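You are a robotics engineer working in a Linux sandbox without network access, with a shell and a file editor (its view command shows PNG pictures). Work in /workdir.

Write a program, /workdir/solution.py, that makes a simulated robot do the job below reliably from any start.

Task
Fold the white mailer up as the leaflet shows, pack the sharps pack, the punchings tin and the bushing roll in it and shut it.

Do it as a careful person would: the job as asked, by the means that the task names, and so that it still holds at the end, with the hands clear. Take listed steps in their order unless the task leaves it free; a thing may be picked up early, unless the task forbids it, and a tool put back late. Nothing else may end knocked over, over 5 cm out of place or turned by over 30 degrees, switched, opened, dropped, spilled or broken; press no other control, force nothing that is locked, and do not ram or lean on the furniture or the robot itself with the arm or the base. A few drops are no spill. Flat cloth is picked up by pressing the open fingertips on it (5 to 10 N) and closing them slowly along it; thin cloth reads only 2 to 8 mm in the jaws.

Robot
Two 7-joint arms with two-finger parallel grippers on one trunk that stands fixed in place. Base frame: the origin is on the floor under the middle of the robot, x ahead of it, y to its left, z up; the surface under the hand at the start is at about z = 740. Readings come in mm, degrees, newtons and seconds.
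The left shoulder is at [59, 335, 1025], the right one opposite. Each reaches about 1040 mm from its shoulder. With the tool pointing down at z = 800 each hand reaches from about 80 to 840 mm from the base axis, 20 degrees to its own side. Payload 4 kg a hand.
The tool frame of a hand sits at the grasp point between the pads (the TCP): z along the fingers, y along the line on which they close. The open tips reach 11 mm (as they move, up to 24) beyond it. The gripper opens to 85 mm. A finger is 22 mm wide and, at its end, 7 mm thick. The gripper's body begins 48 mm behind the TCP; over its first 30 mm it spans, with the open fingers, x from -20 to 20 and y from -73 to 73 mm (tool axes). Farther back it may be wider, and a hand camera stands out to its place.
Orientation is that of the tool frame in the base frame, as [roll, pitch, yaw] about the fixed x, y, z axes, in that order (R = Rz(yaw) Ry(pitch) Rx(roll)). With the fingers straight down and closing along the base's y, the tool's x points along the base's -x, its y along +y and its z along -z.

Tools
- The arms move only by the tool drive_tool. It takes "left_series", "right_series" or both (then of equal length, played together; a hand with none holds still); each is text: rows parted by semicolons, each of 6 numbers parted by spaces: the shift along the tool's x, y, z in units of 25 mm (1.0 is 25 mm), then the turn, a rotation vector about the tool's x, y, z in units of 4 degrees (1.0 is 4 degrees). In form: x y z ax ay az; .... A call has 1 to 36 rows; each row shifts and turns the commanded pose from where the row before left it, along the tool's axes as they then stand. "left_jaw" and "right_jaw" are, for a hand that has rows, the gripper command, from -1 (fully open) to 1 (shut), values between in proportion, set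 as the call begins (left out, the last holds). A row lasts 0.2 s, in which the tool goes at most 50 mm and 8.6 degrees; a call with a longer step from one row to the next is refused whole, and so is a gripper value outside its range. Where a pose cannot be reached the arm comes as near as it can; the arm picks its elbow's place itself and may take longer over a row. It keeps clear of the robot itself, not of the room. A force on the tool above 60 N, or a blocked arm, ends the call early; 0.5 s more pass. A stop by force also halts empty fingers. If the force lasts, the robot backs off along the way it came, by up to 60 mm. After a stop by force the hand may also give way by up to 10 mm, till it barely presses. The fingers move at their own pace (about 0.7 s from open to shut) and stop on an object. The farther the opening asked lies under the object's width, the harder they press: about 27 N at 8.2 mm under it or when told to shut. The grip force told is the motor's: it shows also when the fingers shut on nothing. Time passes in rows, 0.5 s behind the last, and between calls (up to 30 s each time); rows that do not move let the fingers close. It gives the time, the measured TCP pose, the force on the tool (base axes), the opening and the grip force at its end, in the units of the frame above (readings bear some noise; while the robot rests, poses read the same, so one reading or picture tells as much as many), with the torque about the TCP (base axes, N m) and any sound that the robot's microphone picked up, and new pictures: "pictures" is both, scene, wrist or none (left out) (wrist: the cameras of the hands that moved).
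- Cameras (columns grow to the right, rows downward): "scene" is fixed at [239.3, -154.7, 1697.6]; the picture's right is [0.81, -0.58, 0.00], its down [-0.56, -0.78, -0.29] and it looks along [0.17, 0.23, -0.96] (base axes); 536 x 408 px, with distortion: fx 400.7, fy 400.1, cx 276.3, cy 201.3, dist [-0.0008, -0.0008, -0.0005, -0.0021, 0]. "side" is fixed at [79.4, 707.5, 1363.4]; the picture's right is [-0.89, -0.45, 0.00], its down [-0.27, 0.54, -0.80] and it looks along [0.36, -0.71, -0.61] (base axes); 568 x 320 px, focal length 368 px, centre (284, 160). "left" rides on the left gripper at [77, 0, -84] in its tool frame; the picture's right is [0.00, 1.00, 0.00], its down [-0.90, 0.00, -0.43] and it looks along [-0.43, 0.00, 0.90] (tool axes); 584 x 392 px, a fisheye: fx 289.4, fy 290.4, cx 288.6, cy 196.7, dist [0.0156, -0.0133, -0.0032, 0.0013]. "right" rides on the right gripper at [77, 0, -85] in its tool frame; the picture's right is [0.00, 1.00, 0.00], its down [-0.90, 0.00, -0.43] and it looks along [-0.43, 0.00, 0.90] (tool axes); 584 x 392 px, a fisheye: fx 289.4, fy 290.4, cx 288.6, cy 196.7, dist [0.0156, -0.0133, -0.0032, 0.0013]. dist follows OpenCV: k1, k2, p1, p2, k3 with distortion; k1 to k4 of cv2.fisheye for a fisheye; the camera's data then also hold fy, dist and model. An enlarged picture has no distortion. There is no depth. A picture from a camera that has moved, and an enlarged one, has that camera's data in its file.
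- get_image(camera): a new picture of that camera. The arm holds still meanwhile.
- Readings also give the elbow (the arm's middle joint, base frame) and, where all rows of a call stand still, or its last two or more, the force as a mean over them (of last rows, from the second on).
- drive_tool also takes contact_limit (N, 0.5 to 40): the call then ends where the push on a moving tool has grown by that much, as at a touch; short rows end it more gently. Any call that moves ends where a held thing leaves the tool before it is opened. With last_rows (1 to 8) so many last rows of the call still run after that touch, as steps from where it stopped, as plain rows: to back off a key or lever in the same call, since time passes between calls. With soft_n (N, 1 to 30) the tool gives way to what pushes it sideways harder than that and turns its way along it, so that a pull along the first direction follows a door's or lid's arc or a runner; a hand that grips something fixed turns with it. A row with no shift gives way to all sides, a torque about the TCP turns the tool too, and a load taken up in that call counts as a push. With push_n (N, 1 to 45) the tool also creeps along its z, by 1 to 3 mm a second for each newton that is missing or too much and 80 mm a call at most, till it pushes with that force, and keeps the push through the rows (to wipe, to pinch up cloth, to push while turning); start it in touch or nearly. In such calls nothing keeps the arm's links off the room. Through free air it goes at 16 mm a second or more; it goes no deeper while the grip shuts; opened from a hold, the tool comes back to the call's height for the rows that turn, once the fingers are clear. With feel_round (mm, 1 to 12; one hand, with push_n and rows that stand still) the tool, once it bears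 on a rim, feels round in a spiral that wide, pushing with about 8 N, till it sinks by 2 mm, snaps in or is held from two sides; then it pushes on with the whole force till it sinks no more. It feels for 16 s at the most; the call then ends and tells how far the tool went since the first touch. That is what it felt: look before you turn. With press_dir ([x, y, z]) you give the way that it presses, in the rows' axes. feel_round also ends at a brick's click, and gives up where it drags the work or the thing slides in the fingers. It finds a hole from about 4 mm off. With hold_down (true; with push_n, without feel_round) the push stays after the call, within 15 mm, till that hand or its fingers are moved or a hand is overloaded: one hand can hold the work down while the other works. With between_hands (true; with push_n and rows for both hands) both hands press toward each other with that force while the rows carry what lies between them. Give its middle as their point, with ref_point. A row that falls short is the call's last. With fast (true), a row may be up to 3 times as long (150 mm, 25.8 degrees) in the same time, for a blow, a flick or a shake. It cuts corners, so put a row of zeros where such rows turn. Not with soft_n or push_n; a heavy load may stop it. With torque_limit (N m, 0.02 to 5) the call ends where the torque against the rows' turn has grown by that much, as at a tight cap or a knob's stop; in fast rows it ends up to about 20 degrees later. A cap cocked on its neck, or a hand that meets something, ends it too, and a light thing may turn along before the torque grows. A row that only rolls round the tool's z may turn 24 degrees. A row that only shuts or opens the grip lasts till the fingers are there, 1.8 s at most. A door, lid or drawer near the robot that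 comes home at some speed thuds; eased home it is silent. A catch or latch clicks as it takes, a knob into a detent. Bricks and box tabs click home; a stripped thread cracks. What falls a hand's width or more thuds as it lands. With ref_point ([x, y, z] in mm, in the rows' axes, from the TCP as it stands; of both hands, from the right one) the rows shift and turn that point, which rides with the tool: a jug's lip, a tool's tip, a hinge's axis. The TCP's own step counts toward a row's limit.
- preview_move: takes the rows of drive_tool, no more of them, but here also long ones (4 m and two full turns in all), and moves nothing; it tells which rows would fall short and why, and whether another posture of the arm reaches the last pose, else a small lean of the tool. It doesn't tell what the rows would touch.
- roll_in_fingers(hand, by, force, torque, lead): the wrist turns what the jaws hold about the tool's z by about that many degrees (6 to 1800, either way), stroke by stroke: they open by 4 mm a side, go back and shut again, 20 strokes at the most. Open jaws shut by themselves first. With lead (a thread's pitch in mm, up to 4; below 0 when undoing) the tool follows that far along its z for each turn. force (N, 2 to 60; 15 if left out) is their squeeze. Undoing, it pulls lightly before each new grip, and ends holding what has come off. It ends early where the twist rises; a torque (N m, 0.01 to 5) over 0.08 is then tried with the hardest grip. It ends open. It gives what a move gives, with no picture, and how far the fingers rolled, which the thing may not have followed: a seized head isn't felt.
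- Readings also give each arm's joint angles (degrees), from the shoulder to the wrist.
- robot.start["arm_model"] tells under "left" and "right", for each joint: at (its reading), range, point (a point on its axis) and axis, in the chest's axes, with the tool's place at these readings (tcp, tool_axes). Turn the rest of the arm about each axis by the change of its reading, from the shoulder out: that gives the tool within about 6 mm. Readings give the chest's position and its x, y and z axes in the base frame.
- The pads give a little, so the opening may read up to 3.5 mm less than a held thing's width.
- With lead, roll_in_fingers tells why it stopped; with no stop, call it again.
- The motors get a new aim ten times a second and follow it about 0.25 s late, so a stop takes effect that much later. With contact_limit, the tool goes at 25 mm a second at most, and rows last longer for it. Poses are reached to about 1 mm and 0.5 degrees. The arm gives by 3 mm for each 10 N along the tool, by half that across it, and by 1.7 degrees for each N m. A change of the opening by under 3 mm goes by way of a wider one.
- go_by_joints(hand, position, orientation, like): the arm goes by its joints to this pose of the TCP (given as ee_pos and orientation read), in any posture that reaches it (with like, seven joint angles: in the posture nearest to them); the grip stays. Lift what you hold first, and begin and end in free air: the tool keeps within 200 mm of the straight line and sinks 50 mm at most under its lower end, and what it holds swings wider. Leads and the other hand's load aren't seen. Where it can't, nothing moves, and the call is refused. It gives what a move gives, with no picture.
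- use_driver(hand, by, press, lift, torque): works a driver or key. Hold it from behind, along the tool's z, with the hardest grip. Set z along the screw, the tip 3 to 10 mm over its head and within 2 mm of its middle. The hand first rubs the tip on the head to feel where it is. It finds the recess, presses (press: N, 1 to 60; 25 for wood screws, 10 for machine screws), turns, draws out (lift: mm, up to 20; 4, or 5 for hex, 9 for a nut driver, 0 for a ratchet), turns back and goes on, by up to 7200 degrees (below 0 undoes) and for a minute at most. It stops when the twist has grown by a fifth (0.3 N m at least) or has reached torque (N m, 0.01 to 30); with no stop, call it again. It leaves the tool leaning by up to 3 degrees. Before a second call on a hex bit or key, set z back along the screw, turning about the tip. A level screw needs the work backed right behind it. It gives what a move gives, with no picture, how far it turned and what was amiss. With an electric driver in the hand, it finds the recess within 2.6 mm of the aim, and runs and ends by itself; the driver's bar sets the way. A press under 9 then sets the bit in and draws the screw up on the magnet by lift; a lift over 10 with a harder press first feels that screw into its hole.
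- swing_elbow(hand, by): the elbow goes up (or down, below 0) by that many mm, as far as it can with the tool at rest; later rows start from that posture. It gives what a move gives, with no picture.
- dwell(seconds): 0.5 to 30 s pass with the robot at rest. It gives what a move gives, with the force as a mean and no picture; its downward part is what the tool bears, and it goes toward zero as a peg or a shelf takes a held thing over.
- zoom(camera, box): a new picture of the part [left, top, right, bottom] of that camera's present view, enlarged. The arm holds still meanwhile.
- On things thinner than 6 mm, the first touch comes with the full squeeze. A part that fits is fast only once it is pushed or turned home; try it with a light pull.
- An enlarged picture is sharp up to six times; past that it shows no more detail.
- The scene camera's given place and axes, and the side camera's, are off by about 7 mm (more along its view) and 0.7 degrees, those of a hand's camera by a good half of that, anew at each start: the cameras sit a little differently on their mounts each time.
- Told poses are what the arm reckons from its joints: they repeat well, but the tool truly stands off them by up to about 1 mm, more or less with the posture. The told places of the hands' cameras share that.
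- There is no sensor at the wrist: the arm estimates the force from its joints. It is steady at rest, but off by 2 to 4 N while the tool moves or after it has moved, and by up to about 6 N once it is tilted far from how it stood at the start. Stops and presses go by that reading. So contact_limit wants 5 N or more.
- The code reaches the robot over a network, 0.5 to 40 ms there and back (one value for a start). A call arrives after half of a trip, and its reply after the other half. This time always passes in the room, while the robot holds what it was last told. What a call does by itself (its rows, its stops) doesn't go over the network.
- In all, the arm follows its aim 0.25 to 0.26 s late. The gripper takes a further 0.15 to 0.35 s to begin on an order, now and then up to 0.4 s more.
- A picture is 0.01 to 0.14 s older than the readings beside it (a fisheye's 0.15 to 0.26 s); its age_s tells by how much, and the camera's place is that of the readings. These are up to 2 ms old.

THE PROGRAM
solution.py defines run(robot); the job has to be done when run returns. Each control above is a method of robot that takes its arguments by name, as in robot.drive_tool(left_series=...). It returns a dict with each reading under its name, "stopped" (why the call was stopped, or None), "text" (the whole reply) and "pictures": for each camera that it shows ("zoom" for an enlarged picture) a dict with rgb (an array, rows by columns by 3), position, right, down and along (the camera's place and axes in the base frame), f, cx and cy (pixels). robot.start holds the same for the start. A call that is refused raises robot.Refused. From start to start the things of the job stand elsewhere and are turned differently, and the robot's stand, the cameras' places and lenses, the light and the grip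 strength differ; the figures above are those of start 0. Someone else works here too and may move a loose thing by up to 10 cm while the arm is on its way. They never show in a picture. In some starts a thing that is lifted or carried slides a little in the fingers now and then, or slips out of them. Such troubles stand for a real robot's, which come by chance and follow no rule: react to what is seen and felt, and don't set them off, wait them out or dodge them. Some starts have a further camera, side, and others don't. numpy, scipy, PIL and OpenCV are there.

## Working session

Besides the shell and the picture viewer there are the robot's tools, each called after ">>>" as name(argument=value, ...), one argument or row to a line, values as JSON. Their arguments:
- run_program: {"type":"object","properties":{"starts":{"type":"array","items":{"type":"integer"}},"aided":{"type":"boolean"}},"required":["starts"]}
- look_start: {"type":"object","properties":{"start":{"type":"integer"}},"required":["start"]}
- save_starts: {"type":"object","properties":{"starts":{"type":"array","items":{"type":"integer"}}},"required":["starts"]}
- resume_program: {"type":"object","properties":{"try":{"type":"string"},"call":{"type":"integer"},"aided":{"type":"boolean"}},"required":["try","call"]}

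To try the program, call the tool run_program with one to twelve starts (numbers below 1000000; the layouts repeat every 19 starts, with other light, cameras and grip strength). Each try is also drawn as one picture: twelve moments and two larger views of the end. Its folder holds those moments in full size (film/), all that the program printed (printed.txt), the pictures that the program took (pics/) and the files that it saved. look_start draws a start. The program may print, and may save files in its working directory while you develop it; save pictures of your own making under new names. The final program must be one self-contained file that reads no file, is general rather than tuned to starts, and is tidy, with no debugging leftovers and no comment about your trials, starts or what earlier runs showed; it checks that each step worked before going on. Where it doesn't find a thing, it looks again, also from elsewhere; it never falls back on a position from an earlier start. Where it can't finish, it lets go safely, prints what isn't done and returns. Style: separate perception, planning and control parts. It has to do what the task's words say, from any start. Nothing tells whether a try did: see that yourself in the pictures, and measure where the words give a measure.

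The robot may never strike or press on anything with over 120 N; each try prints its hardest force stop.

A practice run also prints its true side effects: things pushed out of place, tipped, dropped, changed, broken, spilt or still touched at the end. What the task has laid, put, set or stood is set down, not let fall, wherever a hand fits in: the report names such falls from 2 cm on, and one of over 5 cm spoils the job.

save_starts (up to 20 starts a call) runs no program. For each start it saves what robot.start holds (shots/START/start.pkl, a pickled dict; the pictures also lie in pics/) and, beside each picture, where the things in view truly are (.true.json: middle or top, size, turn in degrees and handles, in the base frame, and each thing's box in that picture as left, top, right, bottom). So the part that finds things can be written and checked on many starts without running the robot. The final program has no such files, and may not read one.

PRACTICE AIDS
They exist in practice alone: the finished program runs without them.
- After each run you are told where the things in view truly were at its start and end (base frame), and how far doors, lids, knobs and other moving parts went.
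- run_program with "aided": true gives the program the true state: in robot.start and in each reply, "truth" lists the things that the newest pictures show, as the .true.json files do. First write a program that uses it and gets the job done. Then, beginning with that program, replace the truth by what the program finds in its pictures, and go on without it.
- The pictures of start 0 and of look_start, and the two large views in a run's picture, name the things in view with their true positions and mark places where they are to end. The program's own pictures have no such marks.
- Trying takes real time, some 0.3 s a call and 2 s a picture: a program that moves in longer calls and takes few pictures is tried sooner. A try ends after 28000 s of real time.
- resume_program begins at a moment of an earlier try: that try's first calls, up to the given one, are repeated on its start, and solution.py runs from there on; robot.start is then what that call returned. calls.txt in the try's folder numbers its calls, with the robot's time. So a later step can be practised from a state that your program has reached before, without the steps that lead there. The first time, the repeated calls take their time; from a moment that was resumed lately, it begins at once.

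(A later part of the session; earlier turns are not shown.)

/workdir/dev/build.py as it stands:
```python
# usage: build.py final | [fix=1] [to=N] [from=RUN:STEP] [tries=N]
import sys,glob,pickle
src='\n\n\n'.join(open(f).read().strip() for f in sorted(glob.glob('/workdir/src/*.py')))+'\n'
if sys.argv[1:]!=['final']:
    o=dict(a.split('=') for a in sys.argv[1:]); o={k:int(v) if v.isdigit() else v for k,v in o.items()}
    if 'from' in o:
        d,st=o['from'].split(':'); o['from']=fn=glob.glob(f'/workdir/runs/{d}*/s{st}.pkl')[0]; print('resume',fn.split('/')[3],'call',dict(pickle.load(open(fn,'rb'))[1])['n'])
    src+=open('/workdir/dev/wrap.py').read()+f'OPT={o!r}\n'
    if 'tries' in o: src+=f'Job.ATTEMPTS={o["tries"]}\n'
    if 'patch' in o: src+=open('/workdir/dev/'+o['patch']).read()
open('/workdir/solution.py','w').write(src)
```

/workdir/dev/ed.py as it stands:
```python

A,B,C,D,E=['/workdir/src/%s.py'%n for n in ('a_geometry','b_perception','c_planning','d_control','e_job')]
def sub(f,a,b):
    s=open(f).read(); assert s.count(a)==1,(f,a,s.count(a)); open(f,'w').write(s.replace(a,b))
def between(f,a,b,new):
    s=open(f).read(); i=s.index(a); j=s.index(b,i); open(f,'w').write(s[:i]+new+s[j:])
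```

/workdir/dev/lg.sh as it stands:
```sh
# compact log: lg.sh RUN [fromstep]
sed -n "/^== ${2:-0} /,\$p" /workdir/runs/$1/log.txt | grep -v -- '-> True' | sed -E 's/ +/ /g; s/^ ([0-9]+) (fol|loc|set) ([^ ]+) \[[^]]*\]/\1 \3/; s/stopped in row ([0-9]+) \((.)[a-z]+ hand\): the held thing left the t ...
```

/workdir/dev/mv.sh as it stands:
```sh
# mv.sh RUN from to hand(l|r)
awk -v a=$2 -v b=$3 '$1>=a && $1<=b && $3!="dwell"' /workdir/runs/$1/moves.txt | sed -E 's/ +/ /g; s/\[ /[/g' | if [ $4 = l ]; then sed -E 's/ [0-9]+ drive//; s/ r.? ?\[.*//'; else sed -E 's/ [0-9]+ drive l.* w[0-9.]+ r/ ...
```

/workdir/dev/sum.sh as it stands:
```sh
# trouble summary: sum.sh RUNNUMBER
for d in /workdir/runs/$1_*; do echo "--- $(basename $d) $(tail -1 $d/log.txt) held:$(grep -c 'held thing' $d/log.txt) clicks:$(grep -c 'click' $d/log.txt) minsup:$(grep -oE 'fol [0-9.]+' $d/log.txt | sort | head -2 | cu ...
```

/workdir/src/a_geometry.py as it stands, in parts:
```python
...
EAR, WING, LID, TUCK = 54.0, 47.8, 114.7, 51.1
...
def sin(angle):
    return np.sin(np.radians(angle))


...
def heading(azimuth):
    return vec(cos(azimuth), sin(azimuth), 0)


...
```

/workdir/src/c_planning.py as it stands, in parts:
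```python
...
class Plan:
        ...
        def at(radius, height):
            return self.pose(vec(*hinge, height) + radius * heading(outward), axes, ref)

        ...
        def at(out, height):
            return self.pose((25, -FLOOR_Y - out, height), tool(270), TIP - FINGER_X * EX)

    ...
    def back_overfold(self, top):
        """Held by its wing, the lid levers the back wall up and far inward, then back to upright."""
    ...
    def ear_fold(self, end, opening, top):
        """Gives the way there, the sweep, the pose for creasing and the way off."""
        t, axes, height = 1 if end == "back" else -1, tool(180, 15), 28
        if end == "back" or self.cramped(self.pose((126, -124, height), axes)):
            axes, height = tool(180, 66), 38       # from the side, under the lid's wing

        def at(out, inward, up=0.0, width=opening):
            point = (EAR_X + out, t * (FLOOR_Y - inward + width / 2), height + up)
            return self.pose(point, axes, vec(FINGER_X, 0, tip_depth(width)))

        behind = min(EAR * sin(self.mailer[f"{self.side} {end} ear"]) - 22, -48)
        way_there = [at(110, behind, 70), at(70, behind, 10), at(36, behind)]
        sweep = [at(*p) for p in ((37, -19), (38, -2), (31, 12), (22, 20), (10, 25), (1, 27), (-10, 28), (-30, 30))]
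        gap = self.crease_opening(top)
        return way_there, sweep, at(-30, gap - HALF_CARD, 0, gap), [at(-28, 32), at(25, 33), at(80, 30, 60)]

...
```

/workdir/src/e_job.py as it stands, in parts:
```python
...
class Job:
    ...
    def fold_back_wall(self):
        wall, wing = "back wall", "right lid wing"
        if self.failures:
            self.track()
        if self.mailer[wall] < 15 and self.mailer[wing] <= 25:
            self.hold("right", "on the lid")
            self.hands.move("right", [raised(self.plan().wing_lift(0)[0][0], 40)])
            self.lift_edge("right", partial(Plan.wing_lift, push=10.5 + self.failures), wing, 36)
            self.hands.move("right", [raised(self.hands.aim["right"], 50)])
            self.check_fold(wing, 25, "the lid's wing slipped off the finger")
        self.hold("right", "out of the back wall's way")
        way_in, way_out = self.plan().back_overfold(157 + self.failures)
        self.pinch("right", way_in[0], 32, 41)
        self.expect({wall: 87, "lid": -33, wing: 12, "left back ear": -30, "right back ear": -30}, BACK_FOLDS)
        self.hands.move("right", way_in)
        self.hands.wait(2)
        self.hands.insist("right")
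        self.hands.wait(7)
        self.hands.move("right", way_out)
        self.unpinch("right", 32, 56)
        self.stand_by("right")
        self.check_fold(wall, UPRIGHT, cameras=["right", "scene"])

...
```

>>> resume_program(
  try="053_start0",
  call=111,
  aided=true,
)

```text
start 0: the program ran to its end; ended at 593 s after 253 calls; force stops 0; side effects: spares mailer is still touched; picture: runs/056_start0/film.png
truly, at the start (base frame, mm): white mailer middle [350.0, 154.0, 741.0], turned -103.0 degrees; sharps pack middle [571.0, -112.0, 748.0], turned -138.0 degrees; white mailer inside top [354.0, 153.0, 743.0], turned -103.0 degrees; punchings tin middle [428.0, -92.0, 749.0], turned -154.0 degrees; bushing roll middle [351.0, -126.0, 748.0], turned -115.0 degrees; white mailer left lid wing middle [544.0, 215.0, 741.0], turned to 0.0 degrees (shut 90.0, open 0.0); white mailer left back ear middle [460.0, 248.0, 741.0], turned to 0.0 degrees (shut 90.0, open 0.0); care kit case middle [467.0, -295.0, 754.0], turned -90.0 degrees; white mailer lid middle [520.0, 115.0, 741.0], turned to -0.0 degrees (shut 90.0, open 0.0); white mailer back wall middle [436.0, 134.0, 741.0], turned to -0.0 degrees (shut 90.0, open 0.0); white mailer left outer wall middle [377.0, 273.0, 741.0], turned to -0.0 degrees (shut 90.0, open 0.0); white mailer tuck flap middle [601.0, 97.0, 741.0], turned to -0.0 degrees (shut 90.0, open 0.0); white mailer left wall top middle [384.0, 305.0, 741.0], turned to 0.0 degrees (shut 90.0, open 0.0); white mailer left inner wall middle [391.0, 336.0, 741.0], turned to 0.0 degrees (shut 90.0, open 0.0); white mailer right lid wing middle [498.0, 14.0, 741.0], turned to 0.0 degrees (shut 90.0, open 0.0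); white mailer right back ear middle [409.0, 21.0, 741.0], turned to 0.0 degrees (shut 90.0, open 0.0)
truly, at the end (base frame, mm): white mailer middle [398.0, 171.0, 741.0], turned -89.0 degrees; sharps pack middle [571.0, -112.0, 748.0], turned -138.0 degrees; white mailer inside top [402.0, 171.0, 743.0], turned -89.0 degrees; punchings tin middle [428.0, -92.0, 749.0], turned -154.0 degrees; bushing roll middle [351.0, -126.0, 748.0], turned -115.0 degrees; white mailer left inner wall middle [397.0, 258.0, 771.0], turned to 86.7 degrees (shut 90.0, open 0.0); white mailer left outer wall middle [397.0, 265.0, 771.0], turned to 89.5 degrees (shut 90.0, open 0.0); white mailer left back ear middle [430.0, 262.0, 769.0], turned to 89.5 degrees (shut 90.0, open 0.0); white mailer back wall middle [457.0, 172.0, 771.0], turned to 90.0 degrees (shut 90.0, open 0.0); white mailer left wall top middle [397.0, 262.0, 799.0], turned to 92.6 degrees (shut 90.0, open 0.0); white mailer left front ear middle [363.0, 261.0, 771.0], turned to 89.5 degrees (shut 90.0, open 0.0); white mailer front wall middle [338.0, 171.0, 770.0], turned to 86.7 degrees (shut 90.0, open 0.0); white mailer right inner wall middle [399.0, 85.0, 771.0], turned to 86.7 degrees (shut 90.0, open 0.0); white mailer lid middle [491.0, 172.0, 846.0], turned to -35.6 degrees (shut 90.0, open 0.0); white mailer right outer wall middle [399.0, 78.0, 771.0], turned to 89.5 degrees (shut 90.0, open 0.0); white mailer right back ear middle [432.0, 81.0, 769.0], turned to 89.5 degrees (shut 90.0, open 0.0)
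truly, parts that move: white mailer left lid wing turns from 90 (shut) to 0 (open) degrees: 0 at the start, 0 to 0.3 on the way, 0.2 at the end; white mailer left back ear turns from 90 (shut) to 0 (open) degrees: 0 at the start, -38.9 to 163.7 on the way, 89.5 at the end; white mailer lid turns from 90 (shut) to 0 (open) degrees: -0 at the start, -65.7 to -0 on the way, -35.6 at the end; white mailer back wall turns from 90 (shut) to 0 (open) degrees: -0 at the start, -0 to 158.5 on the way, 90 at the end; white mailer left outer wall turns from 90 (shut) to 0 (open) degrees: -0 at the start, -0 to 90.5 on the way, 89.5 at the end; white mailer tuck flap turns from 90 (shut) to 0 (open) degrees: -0 at the start, -0 to 0.3 on the way, 0.3 at the end; white mailer left wall top turns from 90 (shut) to 0 (open) degrees: 0 at the start, -0.4 to 99.3 on the way, 92.6 at the end; white mailer left inner wall turns from 90 (shut) to 0 (open) degrees: 0 at the start, 0 to 110.4 on the way, 86.7 at the end
```

```bash
cd /workdir; d=$(ls runs | tail -1); echo $d; sh dev/lg.sh $d 3; awk '$3!="dwell"' runs/$d/moves.txt | tail -36 | sed -E 's/ +/ /g; s/\[ /[/g; s/ [0-9]+ drive//' | grep -oE '^[0-9]+ l.? ?\[[^]]*\] F\[[^]]*\]' | sed -E 's/\[[^]]*\] F//' | tr '\n' ' '
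```

```text
056_start0
== 3 fold up the back wall
125 0.92/389 e [1.4 -0.4 -0.1] F=86(87) B=89(89) lid=-32(-32) LFe=-13(-12) LBe=-27(-39) RFe=-13(-12) RBe=-39 Rw=12
== 4 fold in the right back ear
131 0.88/217 e [0.9 -1.1 -0.4] LBe=-27(-39)
137 0.87/123 e [1.8 -0. -0.4] LBe=-27(-39)
 143 !! held r6
152 0.77/115 e [1.3 -0.6 -0.6] lid=-31(-36) LBe=-27(-39) RBe=12
PRINT Could not fold in the right back ear: it sprang back
160 0.64/137 e [0.3 0. -0.6] LBe=-27(-39)
167 0.89/114 e [1.6 0.1 -0.7] lid=-32(-36) LBe=-27(-39)
177 0.76/134 e [0.9 1.5 -0.4] LBe=-27(-39) RBe=97(96)
== 5 fold in the right front ear
179 0.88/137 e [1.1 1.3 -0.5] LBe=-27(-39)
189 0.78/152 e [1. 1.5 -0.5] lid=-36(-37) LBe=-27(-39) RFe=92(92)
== 6 fold in the left front ear
195 0.68/167 e [0.1 1. -0.5] LBe=-38
202 0.89/126 e [-0.3 -0.7 -0.1]
212 0.75/147 e [0.5 -1.4 0. ] LFe=91(92)
== 7 fold in the left back ear
214 0.86/134 e [-0. -1.1 -0.1]
 220 !! held l5
227 0.83/142 e [0.8 0.2 1.1] lid=-31(-35) LBe=14(13)
PRINT Could not fold in the left back ear: it sprang back
235 0.78/176 e [2. 0.2 0.9]
243 0.85/121 e [0.5 -0.8 0.8]
253 0.78/149 e [-0.5 -1.2 0.5] lid=-36(-36) LBe=96(97)
== 8 roll and lock the left side
256 0.93/137 e [-2. 1.2 0.3]
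262 0.85/140 e [-1.6 1.1 0.3] Lo=17(19)
 280 !! held l1
 295 !! heard: click, click
303 0.65/130 e [0.1 -1. 1.1] LBe=98(90) Lo=90(90) Lt=88(93) Li=91(87)
== 9 roll and lock the right side
309 0.64/174 e [1.4 1.2 -0.2] LBe=98(90) Lt=88(93) Li=91(87)
318 0.95/139 e [-0.2 -0.6 0.1] LBe=98(90) Lt=88(93) Li=91(87)
324 0.88/143 e [-0.6 -0.6 0.6] LBe=98(90) Lt=88(93) Li=91(87) Ro=17(18) Rw=9(13)
 336 !! held r1
 343 !! held r1
 351 !! heard: click, click
364 0.70/142 e [1.7 1.1 -0.6] LBe=98(90) RBe=97(90) Lt=88(93) Li=91(87) Ro=90(90) Rt=88 Ri=91(87)
326 l [-0.3 -1.5 29.2] 327 l [-0.4 -1.3 28.8] 328 l [0.3 -0.3 28.2] 329 l [0.4 -0. 28.5] 330 l [-0.3 -0.2 28.3] 331 l [-0. -0.4 28.6] 332 l [0.1 -1. 28.5] 333 l [-0.3 -0.6 28.5] 334 l [-0.3 -1. 28.2] 335 l [-0.9 -0.9 28.2] 336 l [0. 0.7 0.9] 337 l* [-4.5 -1. 29.3] 338 l* [0.3 -0.7 26.2] 339 l [0.1 -0.4 25.9] 340 l [-0.1 -0.7 26.1] 341 l [-0. -0.6 26.3] 342 l [0.2 -0.2 25.8] 343 l [-1.2 -0.8 1.4] 344 l* [-0.3 -0.5 25.7] 345 l [-0.7 -0.6 26. ] 346 l [-0.6 -0.9 25.4] 347 l [-0.6 -1.1 25.4] 348 l [-0.5 -1.1 25.2] 349 l [-0.5 -0.9 25.4] 350 l [-0.7 -0.7 25.5] 351 l [-1. -0.2 24.8] 352 l [-1. -0.5 25.2] 353 l [-0.7 -0.7 25.8] 354 l [-1.1 -0.9 26.4] 355 l [-0.6 -0.7 26.1] 356 l [-1. -0.9 25.8] 357 l [-1. -0.8 25.4] 358 l [-0.5 -0.8 25.2] 359 l [-0.8 -0.7 25.3] 360 l [-0.3 -0.7 25.4] 361 l [-1. -2.1 25.1] 
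```

```bash
cd /workdir && sh dev/mv.sh 056_start0 137 150 r;  sh dev/mv.sh 056_start0 167 175 r; sh dev/mv.sh 056_start0 214 224 l; ls runs/056_start0/film
```

```text
138 r* [130.1 132.2 28.5] F[0.8 -1.2 -0.1] w34.0
139 r* [70. 53.5 28.2] F[11.2 -1.2 -0.1] w64.0
140 r* [69.5 53.7 28.5] F[8.6 -1.1 1.1] w64.8
142 r* [69.5 53.9 28.5] F[8.2 -1.2 0.6] w64.8
143 r* [114.4 45.1 27.7] F[0.8 -2. -0.8] w35.5
144 r* [127.1 42.1 38.4] F[-0.2 -0.2 0.5] w34.4
145 r [127. 42.3 38.3] F[-0. 0.2 0. ] w34.4
146 r [127. 42.3 38.2] F[-0.3 0.5 0.2] w34.4
147 r [127. 42.3 38.3] F[-0.6 0.3 0.4] w34.4
148 r* [172.5 44.5 87.8] F[1.2 0.6 -2.5] w34.0
149 r* [189.7 -26.3 110.6] F[1.4 0.9 0.7] w34.0
168 r* [128.1 122.9 27. ] F[0.8 0.4 -0.9] w34.0
169 r* [64. 52.1 27.9] F[1.7 -1.3 -0.6] w34.4
170 r* [64.4 53.8 28.5] F[1.8 1.3 1.7] w11.6
172 r* [64.6 52.7 28. ] F[0.9 -2.9 -1.7] w34.8
173 r* [172.6 45.4 87.7] F[1. -1.5 -0.2] w34.4
174 r* [187.3 -39.2 109.7] F[-1.4 -1.2 1.4] w34.4
215 l* [-129.4 132.7 25.9] F[0.4 0.1 1.7] w34.4
216 l* [-70.9 53.1 26.5] F[-7.8 -2. -0.7] w66.3
217 l* [-70.5 53.2 26.6] F[-7.2 -1.5 -1. ] w66.9
219 l* [-74.2 54.2 26.8] F[-2. 1.4 -1.4] w64.0
220 l* [-93.6 43.4 26.9] F[-0.2 -0.1 -0.1] w37.2
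221 l* [-118.2 42.5 28.1] F[1. -0.6 -0.9] w34.4
222 l [-117.9 42.4 28. ] F[0.9 -0.5 -1.1] w34.4
223 l* [-172.3 46.4 88. ] F[0.6 -0.3 -2.5] w34.4
224 l* [-190.6 -21. 109.5] F[2.9 1.5 -3.4] w34.4
00_182s.png
01_194s.png
02_212s.png
03_238s.png
04_270s.png
05_303s.png
06_355s.png
07_394s.png
08_439s.png
09_489s.png
10_544s.png
11_593s.png
```

```bash
cd /workdir && python - <<'E'
exec(open('dev/ed.py').read())
sub(C,"""        behind = min(EAR * sin(self.mailer[f"{self.side} {end} ear"]) - 22, -48)
        way_there = [at(110, behind, 70), at(70, behind, 10), at(36, behind)]
""","""        tip = EAR * heading(min(self.mailer[f"{self.side} {end} ear"], -25))
        behind = tip[1] - 25
        way_there = [at(110, behind, 70), at(70, behind, 10), at(tip[0] - 19, behind), at(tip[0] - 18, tip[1])]
""")
sub(C,"((37, -19), (38, -2),","((35, -17), (38, -2),")
sub(E,"back_overfold(157 + self.failures)","back_overfold(155 + 2 * self.failures)")
E
python dev/dry.py 14 2>&1 | grep -v '^{' ; python dev/build.py fix=0
```

```text
14 fold up the back wall 269 640
14 fold in the right back ear 269 464
14 fold in the right front ear 292 429
14 roll and lock the left side 240 423
14 fold the tuck flap 290 643
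14 pack the sharps pack 285 596
14 pack the punchings tin 285 603
14 shut the lid 285 650
14 t 544.0999999999993 pics 146
```

>>> run_program(
  starts=[0,13,1,4,5,14,7],
  aided=true,
)

```text
start 0: the program ran to its end; ended at 821 s after 556 calls; force stops 0; side effects: none; picture: runs/057_start0/film.png
truly, at the start (base frame, mm): white mailer middle [350.0, 154.0, 741.0], turned -103.0 degrees; sharps pack middle [571.0, -112.0, 748.0], turned -138.0 degrees; white mailer inside top [354.0, 153.0, 743.0], turned -103.0 degrees; punchings tin middle [428.0, -92.0, 749.0], turned -154.0 degrees; bushing roll middle [351.0, -126.0, 748.0], turned -115.0 degrees; white mailer left lid wing middle [544.0, 215.0, 741.0], turned to 0.0 degrees (shut 90.0, open 0.0); white mailer left back ear middle [460.0, 248.0, 741.0], turned to 0.0 degrees (shut 90.0, open 0.0); care kit case middle [467.0, -295.0, 754.0], turned -90.0 degrees; white mailer lid middle [520.0, 115.0, 741.0], turned to -0.0 degrees (shut 90.0, open 0.0); white mailer back wall middle [436.0, 134.0, 741.0], turned to -0.0 degrees (shut 90.0, open 0.0); white mailer left outer wall middle [377.0, 273.0, 741.0], turned to -0.0 degrees (shut 90.0, open 0.0); white mailer tuck flap middle [601.0, 97.0, 741.0], turned to -0.0 degrees (shut 90.0, open 0.0); white mailer left wall top middle [384.0, 305.0, 741.0], turned to 0.0 degrees (shut 90.0, open 0.0); white mailer left inner wall middle [391.0, 336.0, 741.0], turned to 0.0 degrees (shut 90.0, open 0.0); white mailer right lid wing middle [498.0, 14.0, 741.0], turned to 0.0 degrees (shut 90.0, open 0.0); white mailer right back ear middle [409.0, 21.0, 741.0], turned to 0.0 degrees (shut 90.0, open 0.0)
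truly, at the end (base frame, mm): white mailer middle [397.0, 172.0, 741.0], turned -91.0 degrees; sharps pack middle [428.0, 169.0, 751.0], turned -90.0 degrees; white mailer inside top [401.0, 172.0, 743.0], turned -91.0 degrees; punchings tin middle [381.0, 220.0, 752.0], turned -153.0 degrees; bushing roll middle [382.0, 149.0, 751.0], turned -116.0 degrees; white mailer right wall top middle [396.0, 82.0, 799.0], turned to 91.9 degrees (shut 90.0, open 0.0); white mailer left wall top middle [398.0, 262.0, 799.0], turned to 93.4 degrees (shut 90.0, open 0.0); white mailer right outer wall middle [396.0, 78.0, 771.0], turned to 89.5 degrees (shut 90.0, open 0.0); white mailer right front ear middle [362.0, 82.0, 770.0], turned to 89.5 degrees (shut 90.0, open 0.0); white mailer left front ear middle [364.0, 262.0, 770.0], turned to 89.5 degrees (shut 90.0, open 0.0); white mailer left outer wall middle [398.0, 265.0, 771.0], turned to 89.5 degrees (shut 90.0, open 0.0); white mailer right inner wall middle [396.0, 86.0, 771.0], turned to 87.4 degrees (shut 90.0, open 0.0); white mailer right lid wing middle [399.0, 91.0, 777.0], turned to 93.4 degrees (shut 90.0, open 0.0); white mailer left inner wall middle [398.0, 258.0, 771.0], turned to 85.9 degrees (shut 90.0, open 0.0); white mailer left lid wing middle [401.0, 252.0, 777.0], turned to 94.7 degrees (shut 90.0, open 0.0); white mailer right back ear middle [430.0, 81.0, 770.0], turned to 89.5 degrees (shut 90.0, open 0.0)
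truly, parts that move: white mailer left lid wing turns from 90 (shut) to 0 (open) degrees: 0 at the start, 0 to 161.5 on the way, 94.7 at the end; white mailer left back ear turns from 90 (shut) to 0 (open) degrees: 0 at the start, -34.5 to 154.7 on the way, 89.5 at the end; white mailer lid turns from 90 (shut) to 0 (open) degrees: -0 at the start, -62.9 to 93.2 on the way, 93 at the end; white mailer back wall turns from 90 (shut) to 0 (open) degrees: -0 at the start, -0 to 156.7 on the way, 88.2 at the end; white mailer left outer wall turns from 90 (shut) to 0 (open) degrees: -0 at the start, -0 to 90.4 on the way, 89.5 at the end; white mailer tuck flap turns from 90 (shut) to 0 (open) degrees: -0 at the start, -0 to 104.9 on the way, 86.1 at the end; white mailer left wall top turns from 90 (shut) to 0 (open) degrees: 0 at the start, 0 to 99.4 on the way, 93.4 at the end; white mailer left inner wall turns from 90 (shut) to 0 (open) degrees: 0 at the start, 0 to 100.5 on the way, 85.9 at the end

start 13: the program ran to its end; ended at 830 s after 559 calls; force stops 0; side effects: none; picture: runs/057_start13/film.png
truly, at the start (base frame, mm): white mailer middle [357.0, 107.0, 741.0], turned -68.0 degrees; sharps pack middle [684.0, -154.0, 748.0], turned 5.0 degrees; white mailer inside top [361.0, 109.0, 743.0], turned -68.0 degrees; punchings tin middle [594.0, 7.0, 749.0], turned 41.0 degrees; bushing roll middle [368.0, -157.0, 748.0], turned -112.0 degrees; white mailer lid middle [519.0, 172.0, 741.0], turned to -0.0 degrees (shut 90.0, open 0.0); white mailer left lid wing middle [482.0, 269.0, 741.0], turned to 0.0 degrees (shut 90.0, open 0.0); white mailer back wall middle [439.0, 140.0, 741.0], turned to -0.0 degrees (shut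 90.0, open 0.0); white mailer tuck flap middle [596.0, 203.0, 741.0], turned to -0.0 degrees (shut 90.0, open 0.0); white mailer left back ear middle [395.0, 247.0, 741.0], turned to 0.0 degrees (shut 90.0, open 0.0); white mailer right lid wing middle [559.0, 77.0, 741.0], turned to 0.0 degrees (shut 90.0, open 0.0); care kit case middle [467.0, -345.0, 754.0], turned -90.0 degrees; white mailer right back ear middle [481.0, 32.0, 741.0], turned to 0.0 degrees (shut 90.0, open 0.0); white mailer left outer wall middle [312.0, 221.0, 741.0], turned to -0.0 degrees (shut 90.0, open 0.0); white mailer right inner wall middle [427.0, -66.0, 741.0], turned to 0.0 degrees (shut 90.0, open 0.0); white mailer left wall top middle [300.0, 251.0, 741.0], turned to 0.0 degrees (shut 90.0, open 0.0)
truly, at the end (base frame, mm): white mailer middle [400.0, 99.0, 741.0], turned -89.0 degrees; sharps pack middle [431.0, 99.0, 751.0], turned 91.0 degrees; white mailer inside top [404.0, 99.0, 743.0], turned -89.0 degrees; punchings tin middle [384.0, 144.0, 752.0], turned 46.0 degrees; bushing roll middle [384.0, 76.0, 751.0], turned -106.0 degrees; white mailer right wall top middle [403.0, 8.0, 799.0], turned to 92.1 degrees (shut 90.0, open 0.0); white mailer left wall top middle [398.0, 189.0, 800.0], turned to 90.1 degrees (shut 90.0, open 0.0); white mailer right front ear middle [368.0, 8.0, 771.0], turned to 89.5 degrees (shut 90.0, open 0.0); white mailer right outer wall middle [403.0, 5.0, 771.0], turned to 89.5 degrees (shut 90.0, open 0.0); white mailer left outer wall middle [398.0, 192.0, 771.0], turned to 89.5 degrees (shut 90.0, open 0.0); white mailer right inner wall middle [403.0, 12.0, 771.0], turned to 87.2 degrees (shut 90.0, open 0.0); white mailer left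 front ear middle [364.0, 188.0, 771.0], turned to 89.5 degrees (shut 90.0, open 0.0); white mailer right lid wing middle [406.0, 18.0, 777.0], turned to 93.6 degrees (shut 90.0, open 0.0); white mailer left inner wall middle [398.0, 185.0, 771.0], turned to 89.2 degrees (shut 90.0, open 0.0); white mailer left lid wing middle [402.0, 179.0, 777.0], turned to 93.3 degrees (shut 90.0, open 0.0); white mailer right back ear middle [437.0, 9.0, 770.0], turned to 89.5 degrees (shut 90.0, open 0.0)
truly, parts that move: white mailer lid turns from 90 (shut) to 0 (open) degrees: -0 at the start, -64.2 to 94.1 on the way, 94.1 at the end; white mailer left lid wing turns from 90 (shut) to 0 (open) degrees: 0 at the start, 0 to 160.6 on the way, 93.3 at the end; white mailer back wall turns from 90 (shut) to 0 (open) degrees: -0 at the start, -0 to 157 on the way, 87.4 at the end; white mailer tuck flap turns from 90 (shut) to 0 (open) degrees: -0 at the start, -0 to 105.5 on the way, 84.9 at the end; white mailer left back ear turns from 90 (shut) to 0 (open) degrees: 0 at the start, -35.5 to 154.8 on the way, 89.5 at the end; white mailer right lid wing turns from 90 (shut) to 0 (open) degrees: 0 at the start, -0.5 to 160.8 on the way, 93.6 at the end; white mailer right back ear turns from 90 (shut) to 0 (open) degrees: 0 at the start, -65.5 to 155.2 on the way, 89.5 at the end; white mailer left outer wall turns from 90 (shut) to 0 (open) degrees: -0 at the start, -0 to 90.5 on the way, 89.5 at the end

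start 1: the program ran to its end; ended at 840 s after 574 calls; force stops 0; side effects: none; picture: runs/057_start1/film.png
truly, at the start (base frame, mm): white mailer middle [436.0, 151.0, 741.0], turned -84.0 degrees; sharps pack middle [722.0, -103.0, 748.0], turned 150.0 degrees; white mailer inside top [440.0, 151.0, 743.0], turned -84.0 degrees; punchings tin middle [446.0, -136.0, 749.0], turned -146.0 degrees; bushing roll middle [598.0, -12.0, 748.0], turned -139.0 degrees; white mailer left back ear middle [509.0, 275.0, 741.0], turned to 0.0 degrees (shut 90.0, open 0.0); white mailer back wall middle [523.0, 160.0, 741.0], turned to -0.0 degrees (shut 90.0, open 0.0); white mailer left outer wall middle [422.0, 273.0, 741.0], turned to -0.0 degrees (shut 90.0, open 0.0); white mailer left lid wing middle [599.0, 272.0, 741.0], turned to 0.0 degrees (shut 90.0, open 0.0); white mailer left wall top middle [419.0, 305.0, 741.0], turned to 0.0 degrees (shut 90.0, open 0.0); white mailer lid middle [609.0, 170.0, 741.0], turned to -0.0 degrees (shut 90.0, open 0.0); white mailer left inner wall middle [416.0, 336.0, 741.0], turned to 0.0 degrees (shut 90.0, open 0.0); care kit case middle [517.0, -295.0, 754.0], turned -90.0 degrees; white mailer left front ear middle [337.0, 257.0, 741.0], turned to -0.0 degrees (shut 90.0, open 0.0); white mailer front wall middle [348.0, 141.0, 741.0], turned to 0.0 degrees (shut 90.0, open 0.0); white mailer right back ear middle [534.0, 45.0, 741.0], turned to 0.0 degrees (shut 90.0, open 0.0)
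truly, at the end (base frame, mm): white mailer middle [425.0, 174.0, 741.0], turned -90.0 degrees; white mailer inside top [429.0, 174.0, 743.0], turned -90.0 degrees; punchings tin middle [409.0, 220.0, 752.0], turned -109.0 degrees; bushing roll middle [408.0, 150.0, 751.0], turned -136.0 degrees; white mailer right wall top middle [425.0, 83.0, 800.0], turned to 90.1 degrees (shut 90.0, open 0.0); white mailer left wall top middle [424.0, 264.0, 799.0], turned to 93.0 degrees (shut 90.0, open 0.0); white mailer right front ear middle [391.0, 83.0, 770.0], turned to 89.5 degrees (shut 90.0, open 0.0); white mailer right outer wall middle [425.0, 80.0, 771.0], turned to 89.5 degrees (shut 90.0, open 0.0); white mailer left outer wall middle [424.0, 267.0, 771.0], turned to 89.5 degrees (shut 90.0, open 0.0); white mailer left front ear middle [391.0, 264.0, 770.0], turned to 89.5 degrees (shut 90.0, open 0.0); white mailer right inner wall middle [425.0, 87.0, 771.0], turned to 89.2 degrees (shut 90.0, open 0.0); white mailer right lid wing middle [426.0, 93.0, 777.0], turned to 94.1 degrees (shut 90.0, open 0.0); white mailer left inner wall middle [424.0, 260.0, 771.0], turned to 86.3 degrees (shut 90.0, open 0.0); white mailer left lid wing middle [425.0, 254.0, 777.0], turned to 93.8 degrees (shut 90.0, open 0.0); white mailer right back ear middle [458.0, 84.0, 769.0], turned to 89.5 degrees (shut 90.0, open 0.0); white mailer left back ear middle [457.0, 264.0, 769.0], turned to 89.5 degrees (shut 90.0, open 0.0)
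truly, parts that move: white mailer left back ear turns from 90 (shut) to 0 (open) degrees: 0 at the start, -36.8 to 157 on the way, 89.5 at the end; white mailer back wall turns from 90 (shut) to 0 (open) degrees: -0 at the start, -0 to 157.7 on the way, 89.6 at the end; white mailer left outer wall turns from 90 (shut) to 0 (open) degrees: -0 at the start, -0 to 90.5 on the way, 89.5 at the end; white mailer left lid wing turns from 90 (shut) to 0 (open) degrees: 0 at the start, 0 to 161.7 on the way, 93.8 at the end; white mailer left wall top turns from 90 (shut) to 0 (open) degrees: 0 at the start, -1.3 to 99.4 on the way, 93 at the end; white mailer lid turns from 90 (shut) to 0 (open) degrees: -0 at the start, -64.6 to 91.3 on the way, 91.3 at the end; white mailer left inner wall turns from 90 (shut) to 0 (open) degrees: 0 at the start, 0 to 110.2 on the way, 86.3 at the end; white mailer left front ear turns from 90 (shut) to 0 (open) degrees: -0 at the start, -42 to 162.1 on the way, 89.5 at the end

start 4: the program ran to its end; ended at 831 s after 560 calls; force stops 0; side effects: none; picture: runs/057_start4/film.png
truly, at the start (base frame, mm): white mailer middle [319.0, 162.0, 741.0], turned -64.0 degrees; sharps pack middle [500.0, -91.0, 748.0], turned -3.0 degrees; white mailer inside top [323.0, 164.0, 743.0], turned -64.0 degrees; punchings tin middle [576.0, 47.0, 749.0], turned -41.0 degrees; bushing roll middle [611.0, -81.0, 748.0], turned -70.0 degrees; small cleaner bottle middle [487.0, -450.0, 786.0], turned -90.0 degrees; care kit case middle [417.0, -245.0, 754.0], turned -90.0 degrees; polish bottle middle [497.0, -540.0, 791.0], turned -90.0 degrees; white mailer lid middle [476.0, 239.0, 741.0], turned to -0.0 degrees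 (shut 90.0, open 0.0); white mailer left lid wing middle [431.0, 333.0, 741.0], turned to 0.0 degrees (shut 90.0, open 0.0); humidity gauge middle [347.0, -450.0, 755.0], turned -90.0 degrees; white mailer tuck flap middle [550.0, 276.0, 741.0], turned to -0.0 degrees (shut 90.0, open 0.0); white mailer back wall middle [398.0, 201.0, 741.0], turned to -0.0 degrees (shut 90.0, open 0.0); oil bottle middle [392.0, -535.0, 780.0], turned -90.0 degrees; white mailer left back ear middle [346.0, 305.0, 741.0], turned to 0.0 degrees (shut 90.0, open 0.0); white mailer right lid wing middle [523.0, 147.0, 741.0], turned to 0.0 degrees (shut 90.0, open 0.0)
truly, at the end (base frame, mm): white mailer middle [377.0, 153.0, 741.0], turned -89.0 degrees; sharps pack middle [409.0, 152.0, 751.0], turned 91.0 degrees; white mailer inside top [381.0, 153.0, 743.0], turned -89.0 degrees; punchings tin middle [359.0, 199.0, 752.0], turned -47.0 degrees; bushing roll middle [360.0, 131.0, 751.0], turned -48.0 degrees; white mailer right wall top middle [377.0, 63.0, 800.0], turned to 89.0 degrees (shut 90.0, open 0.0); white mailer left wall top middle [376.0, 244.0, 799.0], turned to 92.0 degrees (shut 90.0, open 0.0); white mailer right front ear middle [343.0, 63.0, 771.0], turned to 89.5 degrees (shut 90.0, open 0.0); white mailer right outer wall middle [378.0, 60.0, 771.0], turned to 89.5 degrees (shut 90.0, open 0.0); white mailer left outer wall middle [376.0, 247.0, 771.0], turned to 89.5 degrees (shut 90.0, open 0.0); white mailer left front ear middle [341.0, 243.0, 771.0], turned to 89.5 degrees (shut 90.0, open 0.0); white mailer right inner wall middle [377.0, 67.0, 771.0], turned to 90.3 degrees (shut 90.0, open 0.0); white mailer left inner wall middle [376.0, 240.0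, 771.0], turned to 87.2 degrees (shut 90.0, open 0.0); white mailer right lid wing middle [381.0, 73.0, 777.0], turned to 93.5 degrees (shut 90.0, open 0.0); white mailer left lid wing middle [379.0, 234.0, 777.0], turned to 93.0 degrees (shut 90.0, open 0.0); white mailer left back ear middle [410.0, 244.0, 770.0], turned to 89.5 degrees (shut 90.0, open 0.0)
truly, parts that move: white mailer lid turns from 90 (shut) to 0 (open) degrees: -0 at the start, -59.5 to 94.2 on the way, 94.1 at the end; white mailer left lid wing turns from 90 (shut) to 0 (open) degrees: 0 at the start, 0 to 160 on the way, 93 at the end; white mailer tuck flap turns from 90 (shut) to 0 (open) degrees: -0 at the start, -0 to 102.2 on the way, 84.9 at the end; white mailer back wall turns from 90 (shut) to 0 (open) degrees: -0 at the start, -0 to 153.4 on the way, 87.5 at the end; white mailer left back ear turns from 90 (shut) to 0 (open) degrees: 0 at the start, -27.5 to 156.4 on the way, 89.5 at the end; white mailer right lid wing turns from 90 (shut) to 0 (open) degrees: 0 at the start, 0 to 160.6 on the way, 93.5 at the end; white mailer left outer wall turns from 90 (shut) to 0 (open) degrees: -0 at the start, -0 to 90.5 on the way, 89.5 at the end; white mailer right inner wall turns from 90 (shut) to 0 (open) degrees: 0 at the start, 0 to 109.9 on the way, 90.3 at the end

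start 5: the program ran to its end; ended at 819 s after 560 calls; force stops 0; side effects: none; picture: runs/057_start5/film.png
truly, at the start (base frame, mm): white mailer middle [504.0, 156.0, 741.0], turned -55.0 degrees; sharps pack middle [691.0, -172.0, 748.0], turned -70.0 degrees; white mailer inside top [508.0, 159.0, 743.0], turned -55.0 degrees; punchings tin middle [474.0, -176.0, 749.0], turned -30.0 degrees; bushing roll middle [379.0, -196.0, 748.0], turned 123.0 degrees; care kit case middle [517.0, -345.0, 754.0], turned -90.0 degrees; white mailer back wall middle [577.0, 207.0, 741.0], turned to -0.0 degrees (shut 90.0, open 0.0); white mailer front wall middle [432.0, 106.0, 741.0], turned to 0.0 degrees (shut 90.0, open 0.0); white mailer left outer wall middle [434.0, 257.0, 741.0], turned to -0.0 degrees (shut 90.0, open 0.0); white mailer left back ear middle [509.0, 301.0, 741.0], turned to 0.0 degrees (shut 90.0, open 0.0); white mailer right outer wall middle [574.0, 56.0, 741.0], turned to -0.0 degrees (shut 90.0, open 0.0); white mailer right back ear middle [642.0, 111.0, 741.0], turned to 0.0 degrees (shut 90.0, open 0.0); white mailer left wall top middle [416.0, 284.0, 741.0], turned to 0.0 degrees (shut 90.0, open 0.0); white mailer left front ear middle [367.0, 202.0, 741.0], turned to -0.0 degrees (shut 90.0, open 0.0); white mailer lid middle [648.0, 256.0, 741.0], turned to -0.0 degrees (shut 90.0, open 0.0); white mailer right front ear middle [499.0, 12.0, 741.0], turned to -0.0 degrees (shut 90.0, open 0.0)
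truly, at the end (base frame, mm): white mailer middle [422.0, 104.0, 741.0], turned -89.0 degrees; sharps pack middle [453.0, 105.0, 751.0], turned -87.0 degrees; white mailer inside top [426.0, 104.0, 743.0], turned -89.0 degrees; punchings tin middle [403.0, 151.0, 752.0], turned -13.0 degrees; bushing roll middle [406.0, 80.0, 751.0], turned 176.0 degrees; white mailer right wall top middle [424.0, 14.0, 800.0], turned to 89.0 degrees (shut 90.0, open 0.0); white mailer left wall top middle [419.0, 194.0, 799.0], turned to 92.8 degrees (shut 90.0, open 0.0); white mailer right front ear middle [391.0, 13.0, 770.0], turned to 89.5 degrees (shut 90.0, open 0.0); white mailer right outer wall middle [424.0, 11.0, 771.0], turned to 89.5 degrees (shut 90.0, open 0.0); white mailer left outer wall middle [419.0, 198.0, 771.0], turned to 89.5 degrees (shut 90.0, open 0.0); white mailer left front ear middle [386.0, 194.0, 770.0], turned to 89.6 degrees (shut 90.0, open 0.0); white mailer right inner wall middle [424.0, 18.0, 771.0], turned to 90.3 degrees (shut 90.0, open 0.0); white mailer right lid wing middle [424.0, 24.0, 777.0], turned to 93.5 degrees (shut 90.0, open 0.0); white mailer left inner wall middle [420.0, 191.0, 771.0], turned to 86.5 degrees (shut 90.0, open 0.0); white mailer left lid wing middle [420.0, 185.0, 777.0], turned to 93.6 degrees (shut 90.0, open 0.0); white mailer left back ear middle [452.0, 195.0, 769.0], turned to 89.5 degrees (shut 90.0, open 0.0)
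truly, parts that move: white mailer back wall turns from 90 (shut) to 0 (open) degrees: -0 at the start, -0 to 158.3 on the way, 90.7 at the end; white mailer front wall turns from 90 (shut) to 0 (open) degrees: 0 at the start, 0 to 151.4 on the way, 89.3 at the end; white mailer left outer wall turns from 90 (shut) to 0 (open) degrees: -0 at the start, -0 to 90.5 on the way, 89.5 at the end; white mailer left back ear turns from 90 (shut) to 0 (open) degrees: 0 at the start, -38.4 to 156.8 on the way, 89.5 at the end; white mailer right outer wall turns from 90 (shut) to 0 (open) degrees: -0 at the start, -0 to 90.5 on the way, 89.5 at the end; white mailer right back ear turns from 90 (shut) to 0 (open) degrees: 0 at the start, -69.7 to 157.3 on the way, 89.5 at the end; white mailer left wall top turns from 90 (shut) to 0 (open) degrees: 0 at the start, -1 to 99.6 on the way, 92.8 at the end; white mailer left front ear turns from 90 (shut) to 0 (open) degrees: -0 at the start, -46.6 to 160.2 on the way, 89.6 at the end

start 14: the program ran to its end; ended at 794 s after 545 calls; force stops 0; side effects: none; picture: runs/057_start14/film.png
truly, at the start (base frame, mm): white mailer middle [378.0, 169.0, 741.0], turned -83.0 degrees; sharps pack middle [436.0, -118.0, 748.0], turned -11.0 degrees; white mailer inside top [382.0, 169.0, 743.0], turned -83.0 degrees; punchings tin middle [542.0, -180.0, 749.0], turned -112.0 degrees; bushing roll middle [306.0, -160.0, 748.0], turned 62.0 degrees; white mailer right inner wall middle [401.0, -16.0, 741.0], turned to 0.0 degrees (shut 90.0, open 0.0); care kit case middle [417.0, -345.0, 754.0], turned -90.0 degrees; white mailer back wall middle [465.0, 180.0, 741.0], turned to -0.0 degrees (shut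 90.0, open 0.0); white mailer right wall top middle [397.0, 15.0, 741.0], turned to 0.0 degrees (shut 90.0, open 0.0); white mailer right back ear middle [478.0, 65.0, 741.0], turned to 0.0 degrees (shut 90.0, open 0.0); white mailer lid middle [551.0, 191.0, 741.0], turned to -0.0 degrees (shut 90.0, open 0.0); white mailer right outer wall middle [393.0, 47.0, 741.0], turned to -0.0 degrees (shut 90.0, open 0.0); white mailer left back ear middle [449.0, 295.0, 741.0], turned to 0.0 degrees (shut 90.0, open 0.0); white mailer front wall middle [291.0, 158.0, 741.0], turned to 0.0 degrees (shut 90.0, open 0.0); white mailer left outer wall middle [362.0, 290.0, 741.0], turned to -0.0 degrees (shut 90.0, open 0.0); white mailer right lid wing middle [565.0, 88.0, 741.0], turned to 0.0 degrees (shut 90.0, open 0.0)
truly, at the end (base frame, mm): white mailer middle [380.0, 152.0, 741.0], turned -88.0 degrees; sharps pack middle [412.0, 154.0, 751.0], turned -88.0 degrees; white mailer inside top [384.0, 152.0, 743.0], turned -88.0 degrees; punchings tin middle [362.0, 198.0, 752.0], turned -97.0 degrees; white mailer right wall top middle [382.0, 61.0, 799.0], turned to 92.3 degrees (shut 90.0, open 0.0); white mailer left wall top middle [377.0, 242.0, 799.0], turned to 92.3 degrees (shut 90.0, open 0.0); white mailer right front ear middle [348.0, 61.0, 771.0], turned to 89.5 degrees (shut 90.0, open 0.0); white mailer right outer wall middle [382.0, 58.0, 771.0], turned to 89.5 degrees (shut 90.0, open 0.0); white mailer left outer wall middle [377.0, 245.0, 771.0], turned to 89.5 degrees (shut 90.0, open 0.0); white mailer left front ear middle [343.0, 241.0, 771.0], turned to 89.5 degrees (shut 90.0, open 0.0); white mailer right inner wall middle [382.0, 65.0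, 771.0], turned to 87.0 degrees (shut 90.0, open 0.0); white mailer right lid wing middle [382.0, 71.0, 776.0], turned to 93.5 degrees (shut 90.0, open 0.0); white mailer left inner wall middle [378.0, 238.0, 771.0], turned to 87.0 degrees (shut 90.0, open 0.0); white mailer left lid wing middle [377.0, 232.0, 776.0], turned to 94.0 degrees (shut 90.0, open 0.0); white mailer left back ear middle [410.0, 243.0, 769.0], turned to 89.5 degrees (shut 90.0, open 0.0); white mailer right back ear middle [414.0, 62.0, 769.0], turned to 89.5 degrees (shut 90.0, open 0.0)
truly, parts that move: white mailer right inner wall turns from 90 (shut) to 0 (open) degrees: 0 at the start, 0 to 110.2 on the way, 87 at the end; white mailer back wall turns from 90 (shut) to 0 (open) degrees: -0 at the start, -0 to 157.6 on the way, 91.3 at the end; white mailer right wall top turns from 90 (shut) to 0 (open) degrees: 0 at the start, -1.9 to 99.7 on the way, 92.3 at the end; white mailer right back ear turns from 90 (shut) to 0 (open) degrees: 0 at the start, -67.4 to 157.3 on the way, 89.5 at the end; white mailer lid turns from 90 (shut) to 0 (open) degrees: -0 at the start, -64.3 to 90.5 on the way, 90.4 at the end; white mailer right outer wall turns from 90 (shut) to 0 (open) degrees: -0 at the start, -0 to 90.4 on the way, 89.5 at the end; white mailer left back ear turns from 90 (shut) to 0 (open) degrees: 0 at the start, -36.7 to 156 on the way, 89.5 at the end; white mailer front wall turns from 90 (shut) to 0 (open) degrees: 0 at the start, 0 to 148.1 on the way, 86.6 at the end

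start 7: the program ran to its end; ended at 797 s after 541 calls; force stops 0; side effects: none; picture: runs/057_start7/film.png
truly, at the start (base frame, mm): white mailer middle [369.0, 135.0, 741.0], turned -77.0 degrees; sharps pack middle [586.0, -89.0, 748.0], turned -29.0 degrees; white mailer inside top [373.0, 136.0, 743.0], turned -77.0 degrees; punchings tin middle [427.0, -193.0, 749.0], turned -104.0 degrees; bushing roll middle [313.0, -104.0, 748.0], turned -114.0 degrees; white mailer lid middle [538.0, 176.0, 741.0], turned to -0.0 degrees (shut 90.0, open 0.0); care kit case middle [467.0, -345.0, 754.0], turned -90.0 degrees; white mailer right inner wall middle [412.0, -46.0, 741.0], turned to 0.0 degrees (shut 90.0, open 0.0); white mailer left lid wing middle [516.0, 277.0, 741.0], turned to 0.0 degrees (shut 90.0, open 0.0); white mailer back wall middle [455.0, 156.0, 741.0], turned to -0.0 degrees (shut 90.0, open 0.0); white mailer left back ear middle [426.0, 268.0, 741.0], turned to 0.0 degrees (shut 90.0, open 0.0); white mailer tuck flap middle [619.0, 195.0, 741.0], turned to -0.0 degrees (shut 90.0, open 0.0); white mailer right wall top middle [405.0, -15.0, 741.0], turned to 0.0 degrees (shut 90.0, open 0.0); white mailer right lid wing middle [564.0, 76.0, 741.0], turned to 0.0 degrees (shut 90.0, open 0.0); white mailer right back ear middle [480.0, 43.0, 741.0], turned to 0.0 degrees (shut 90.0, open 0.0); white mailer left outer wall middle [340.0, 255.0, 741.0], turned to -0.0 degrees (shut 90.0, open 0.0)
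truly, at the end (base frame, mm): white mailer middle [403.0, 152.0, 741.0], turned -90.0 degrees; sharps pack middle [435.0, 153.0, 751.0], turned -83.0 degrees; white mailer inside top [407.0, 152.0, 743.0], turned -90.0 degrees; bushing roll middle [384.0, 129.0, 751.0], turned -112.0 degrees; white mailer right wall top middle [403.0, 61.0, 799.0], turned to 92.5 degrees (shut 90.0, open 0.0); white mailer left wall top middle [402.0, 242.0, 799.0], turned to 92.3 degrees (shut 90.0, open 0.0); white mailer right front ear middle [369.0, 61.0, 770.0], turned to 89.5 degrees (shut 90.0, open 0.0); white mailer right outer wall middle [403.0, 58.0, 771.0], turned to 89.5 degrees (shut 90.0, open 0.0); white mailer left outer wall middle [402.0, 245.0, 771.0], turned to 89.5 degrees (shut 90.0, open 0.0); white mailer left front ear middle [368.0, 242.0, 770.0], turned to 89.7 degrees (shut 90.0, open 0.0); white mailer right inner wall middle [403.0, 65.0, 771.0], turned to 86.7 degrees (shut 90.0, open 0.0); white mailer right lid wing middle [403.0, 71.0, 777.0], turned to 94.8 degrees (shut 90.0, open 0.0); white mailer left inner wall middle [402.0, 238.0, 771.0], turned to 87.0 degrees (shut 90.0, open 0.0); white mailer left lid wing middle [402.0, 232.0, 777.0], turned to 94.6 degrees (shut 90.0, open 0.0); white mailer right back ear middle [436.0, 62.0, 769.0], turned to 89.5 degrees (shut 90.0, open 0.0); white mailer left back ear middle [435.0, 242.0, 769.0], turned to 89.5 degrees (shut 90.0, open 0.0)
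truly, parts that move: white mailer lid turns from 90 (shut) to 0 (open) degrees: -0 at the start, -65.8 to 90.7 on the way, 90.7 at the end; white mailer right inner wall turns from 90 (shut) to 0 (open) degrees: 0 at the start, 0 to 109.8 on the way, 86.7 at the end; white mailer left lid wing turns from 90 (shut) to 0 (open) degrees: 0 at the start, -0.5 to 161.7 on the way, 94.6 at the end; white mailer back wall turns from 90 (shut) to 0 (open) degrees: -0 at the start, -0 to 158.5 on the way, 91 at the end; white mailer left back ear turns from 90 (shut) to 0 (open) degrees: 0 at the start, -70.4 to 156.3 on the way, 89.5 at the end; white mailer tuck flap turns from 90 (shut) to 0 (open) degrees: -0 at the start, -0 to 105.3 on the way, 88.8 at the end; white mailer right wall top turns from 90 (shut) to 0 (open) degrees: 0 at the start, -1.8 to 99.8 on the way, 92.5 at the end; white mailer right lid wing turns from 90 (shut) to 0 (open) degrees: 0 at the start, -0.4 to 162.8 on the way, 94.8 at the end
```

```bash
cd /workdir; sh dev/sum.sh 057; for d in runs/057*; do echo $(grep -m1 -oE ' F=[0-9]+\([89][0-9]+\)' $d/log.txt) $(grep -m1 -oE ' B=[0-9]+\([0-9]+\).*' $d/log.txt); done
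```

```text
--- 057_start0    -> True n 556 t821 cpu2 held:10 clicks:2 minsup:0.58 0.59 
 424 find_on_desk punchings tin None score 0.06 e [428.0, -92.0, 749.0] 0
 495 find_on_desk bushing roll None score 0.08 e [351.0, -126.0, 748.0] 0
--- 057_start1    -> True n 574 t840 cpu2 held:9 clicks:2 minsup:0.64 0.65 
PRINT Could not pack the sharps pack: it slipped out of the fingers
 447 find_on_desk punchings tin None score 0.04 e [446.0, -136.0, 749.0] 0
--- 057_start13    -> True n 559 t830 cpu2 held:9 clicks:2 minsup:0.65 0.66 
 494 find_on_desk bushing roll None score 0.00 e [368.0, -157.0, 748.0] 0
--- 057_start14    -> True n 545 t794 cpu2 held:7 clicks:2 minsup:0.54 0.55 
 352 find_on_desk sharps pack None score 0.14 e [436.0, -118.0, 748.0] 0
--- 057_start4    -> True n 560 t831 cpu2 held:5 clicks:2 minsup:0.60 0.67 
--- 057_start5    -> True n 560 t819 cpu2 held:12 clicks:2 minsup:0.52 0.54 
 435 find_on_desk punchings tin None score 0.03 e [474.0, -176.0, 749.0] 0
--- 057_start7    -> True n 541 t797 cpu2 held:8 clicks:2 minsup:0.60 0.61 
 415 find_on_desk punchings tin None score 0.07 e [427.0, -193.0, 749.0] 0
F=87(88) B=88(88) lid=-32(-33) LBe=-28(-34) RBe=-35 Rw=12
F=87(88) B=90(89) lid=-33(-33) LBe=-30(-37) RBe=-38(-37) Rw=12
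F=87(88) B=88(88) lid=-32(-33) LBe=-34(-36) RBe=-36 Rw=12
F=87(87) B=89(88) lid=-32(-33) LBe=-29(-37) RBe=-37 Rw=12
F=87(87) B=86(86) lid=-28(-28) LBe=-26(-28) RBe=-28 Rw=13
F=88(89) B=88(88) lid=-31(-33) LBe=-36(-38) RBe=-39 Rw=12
F=87(88) B=89(88) lid=-34(-33) LBe=-33(-39) RBe=-39 Rw=12
```

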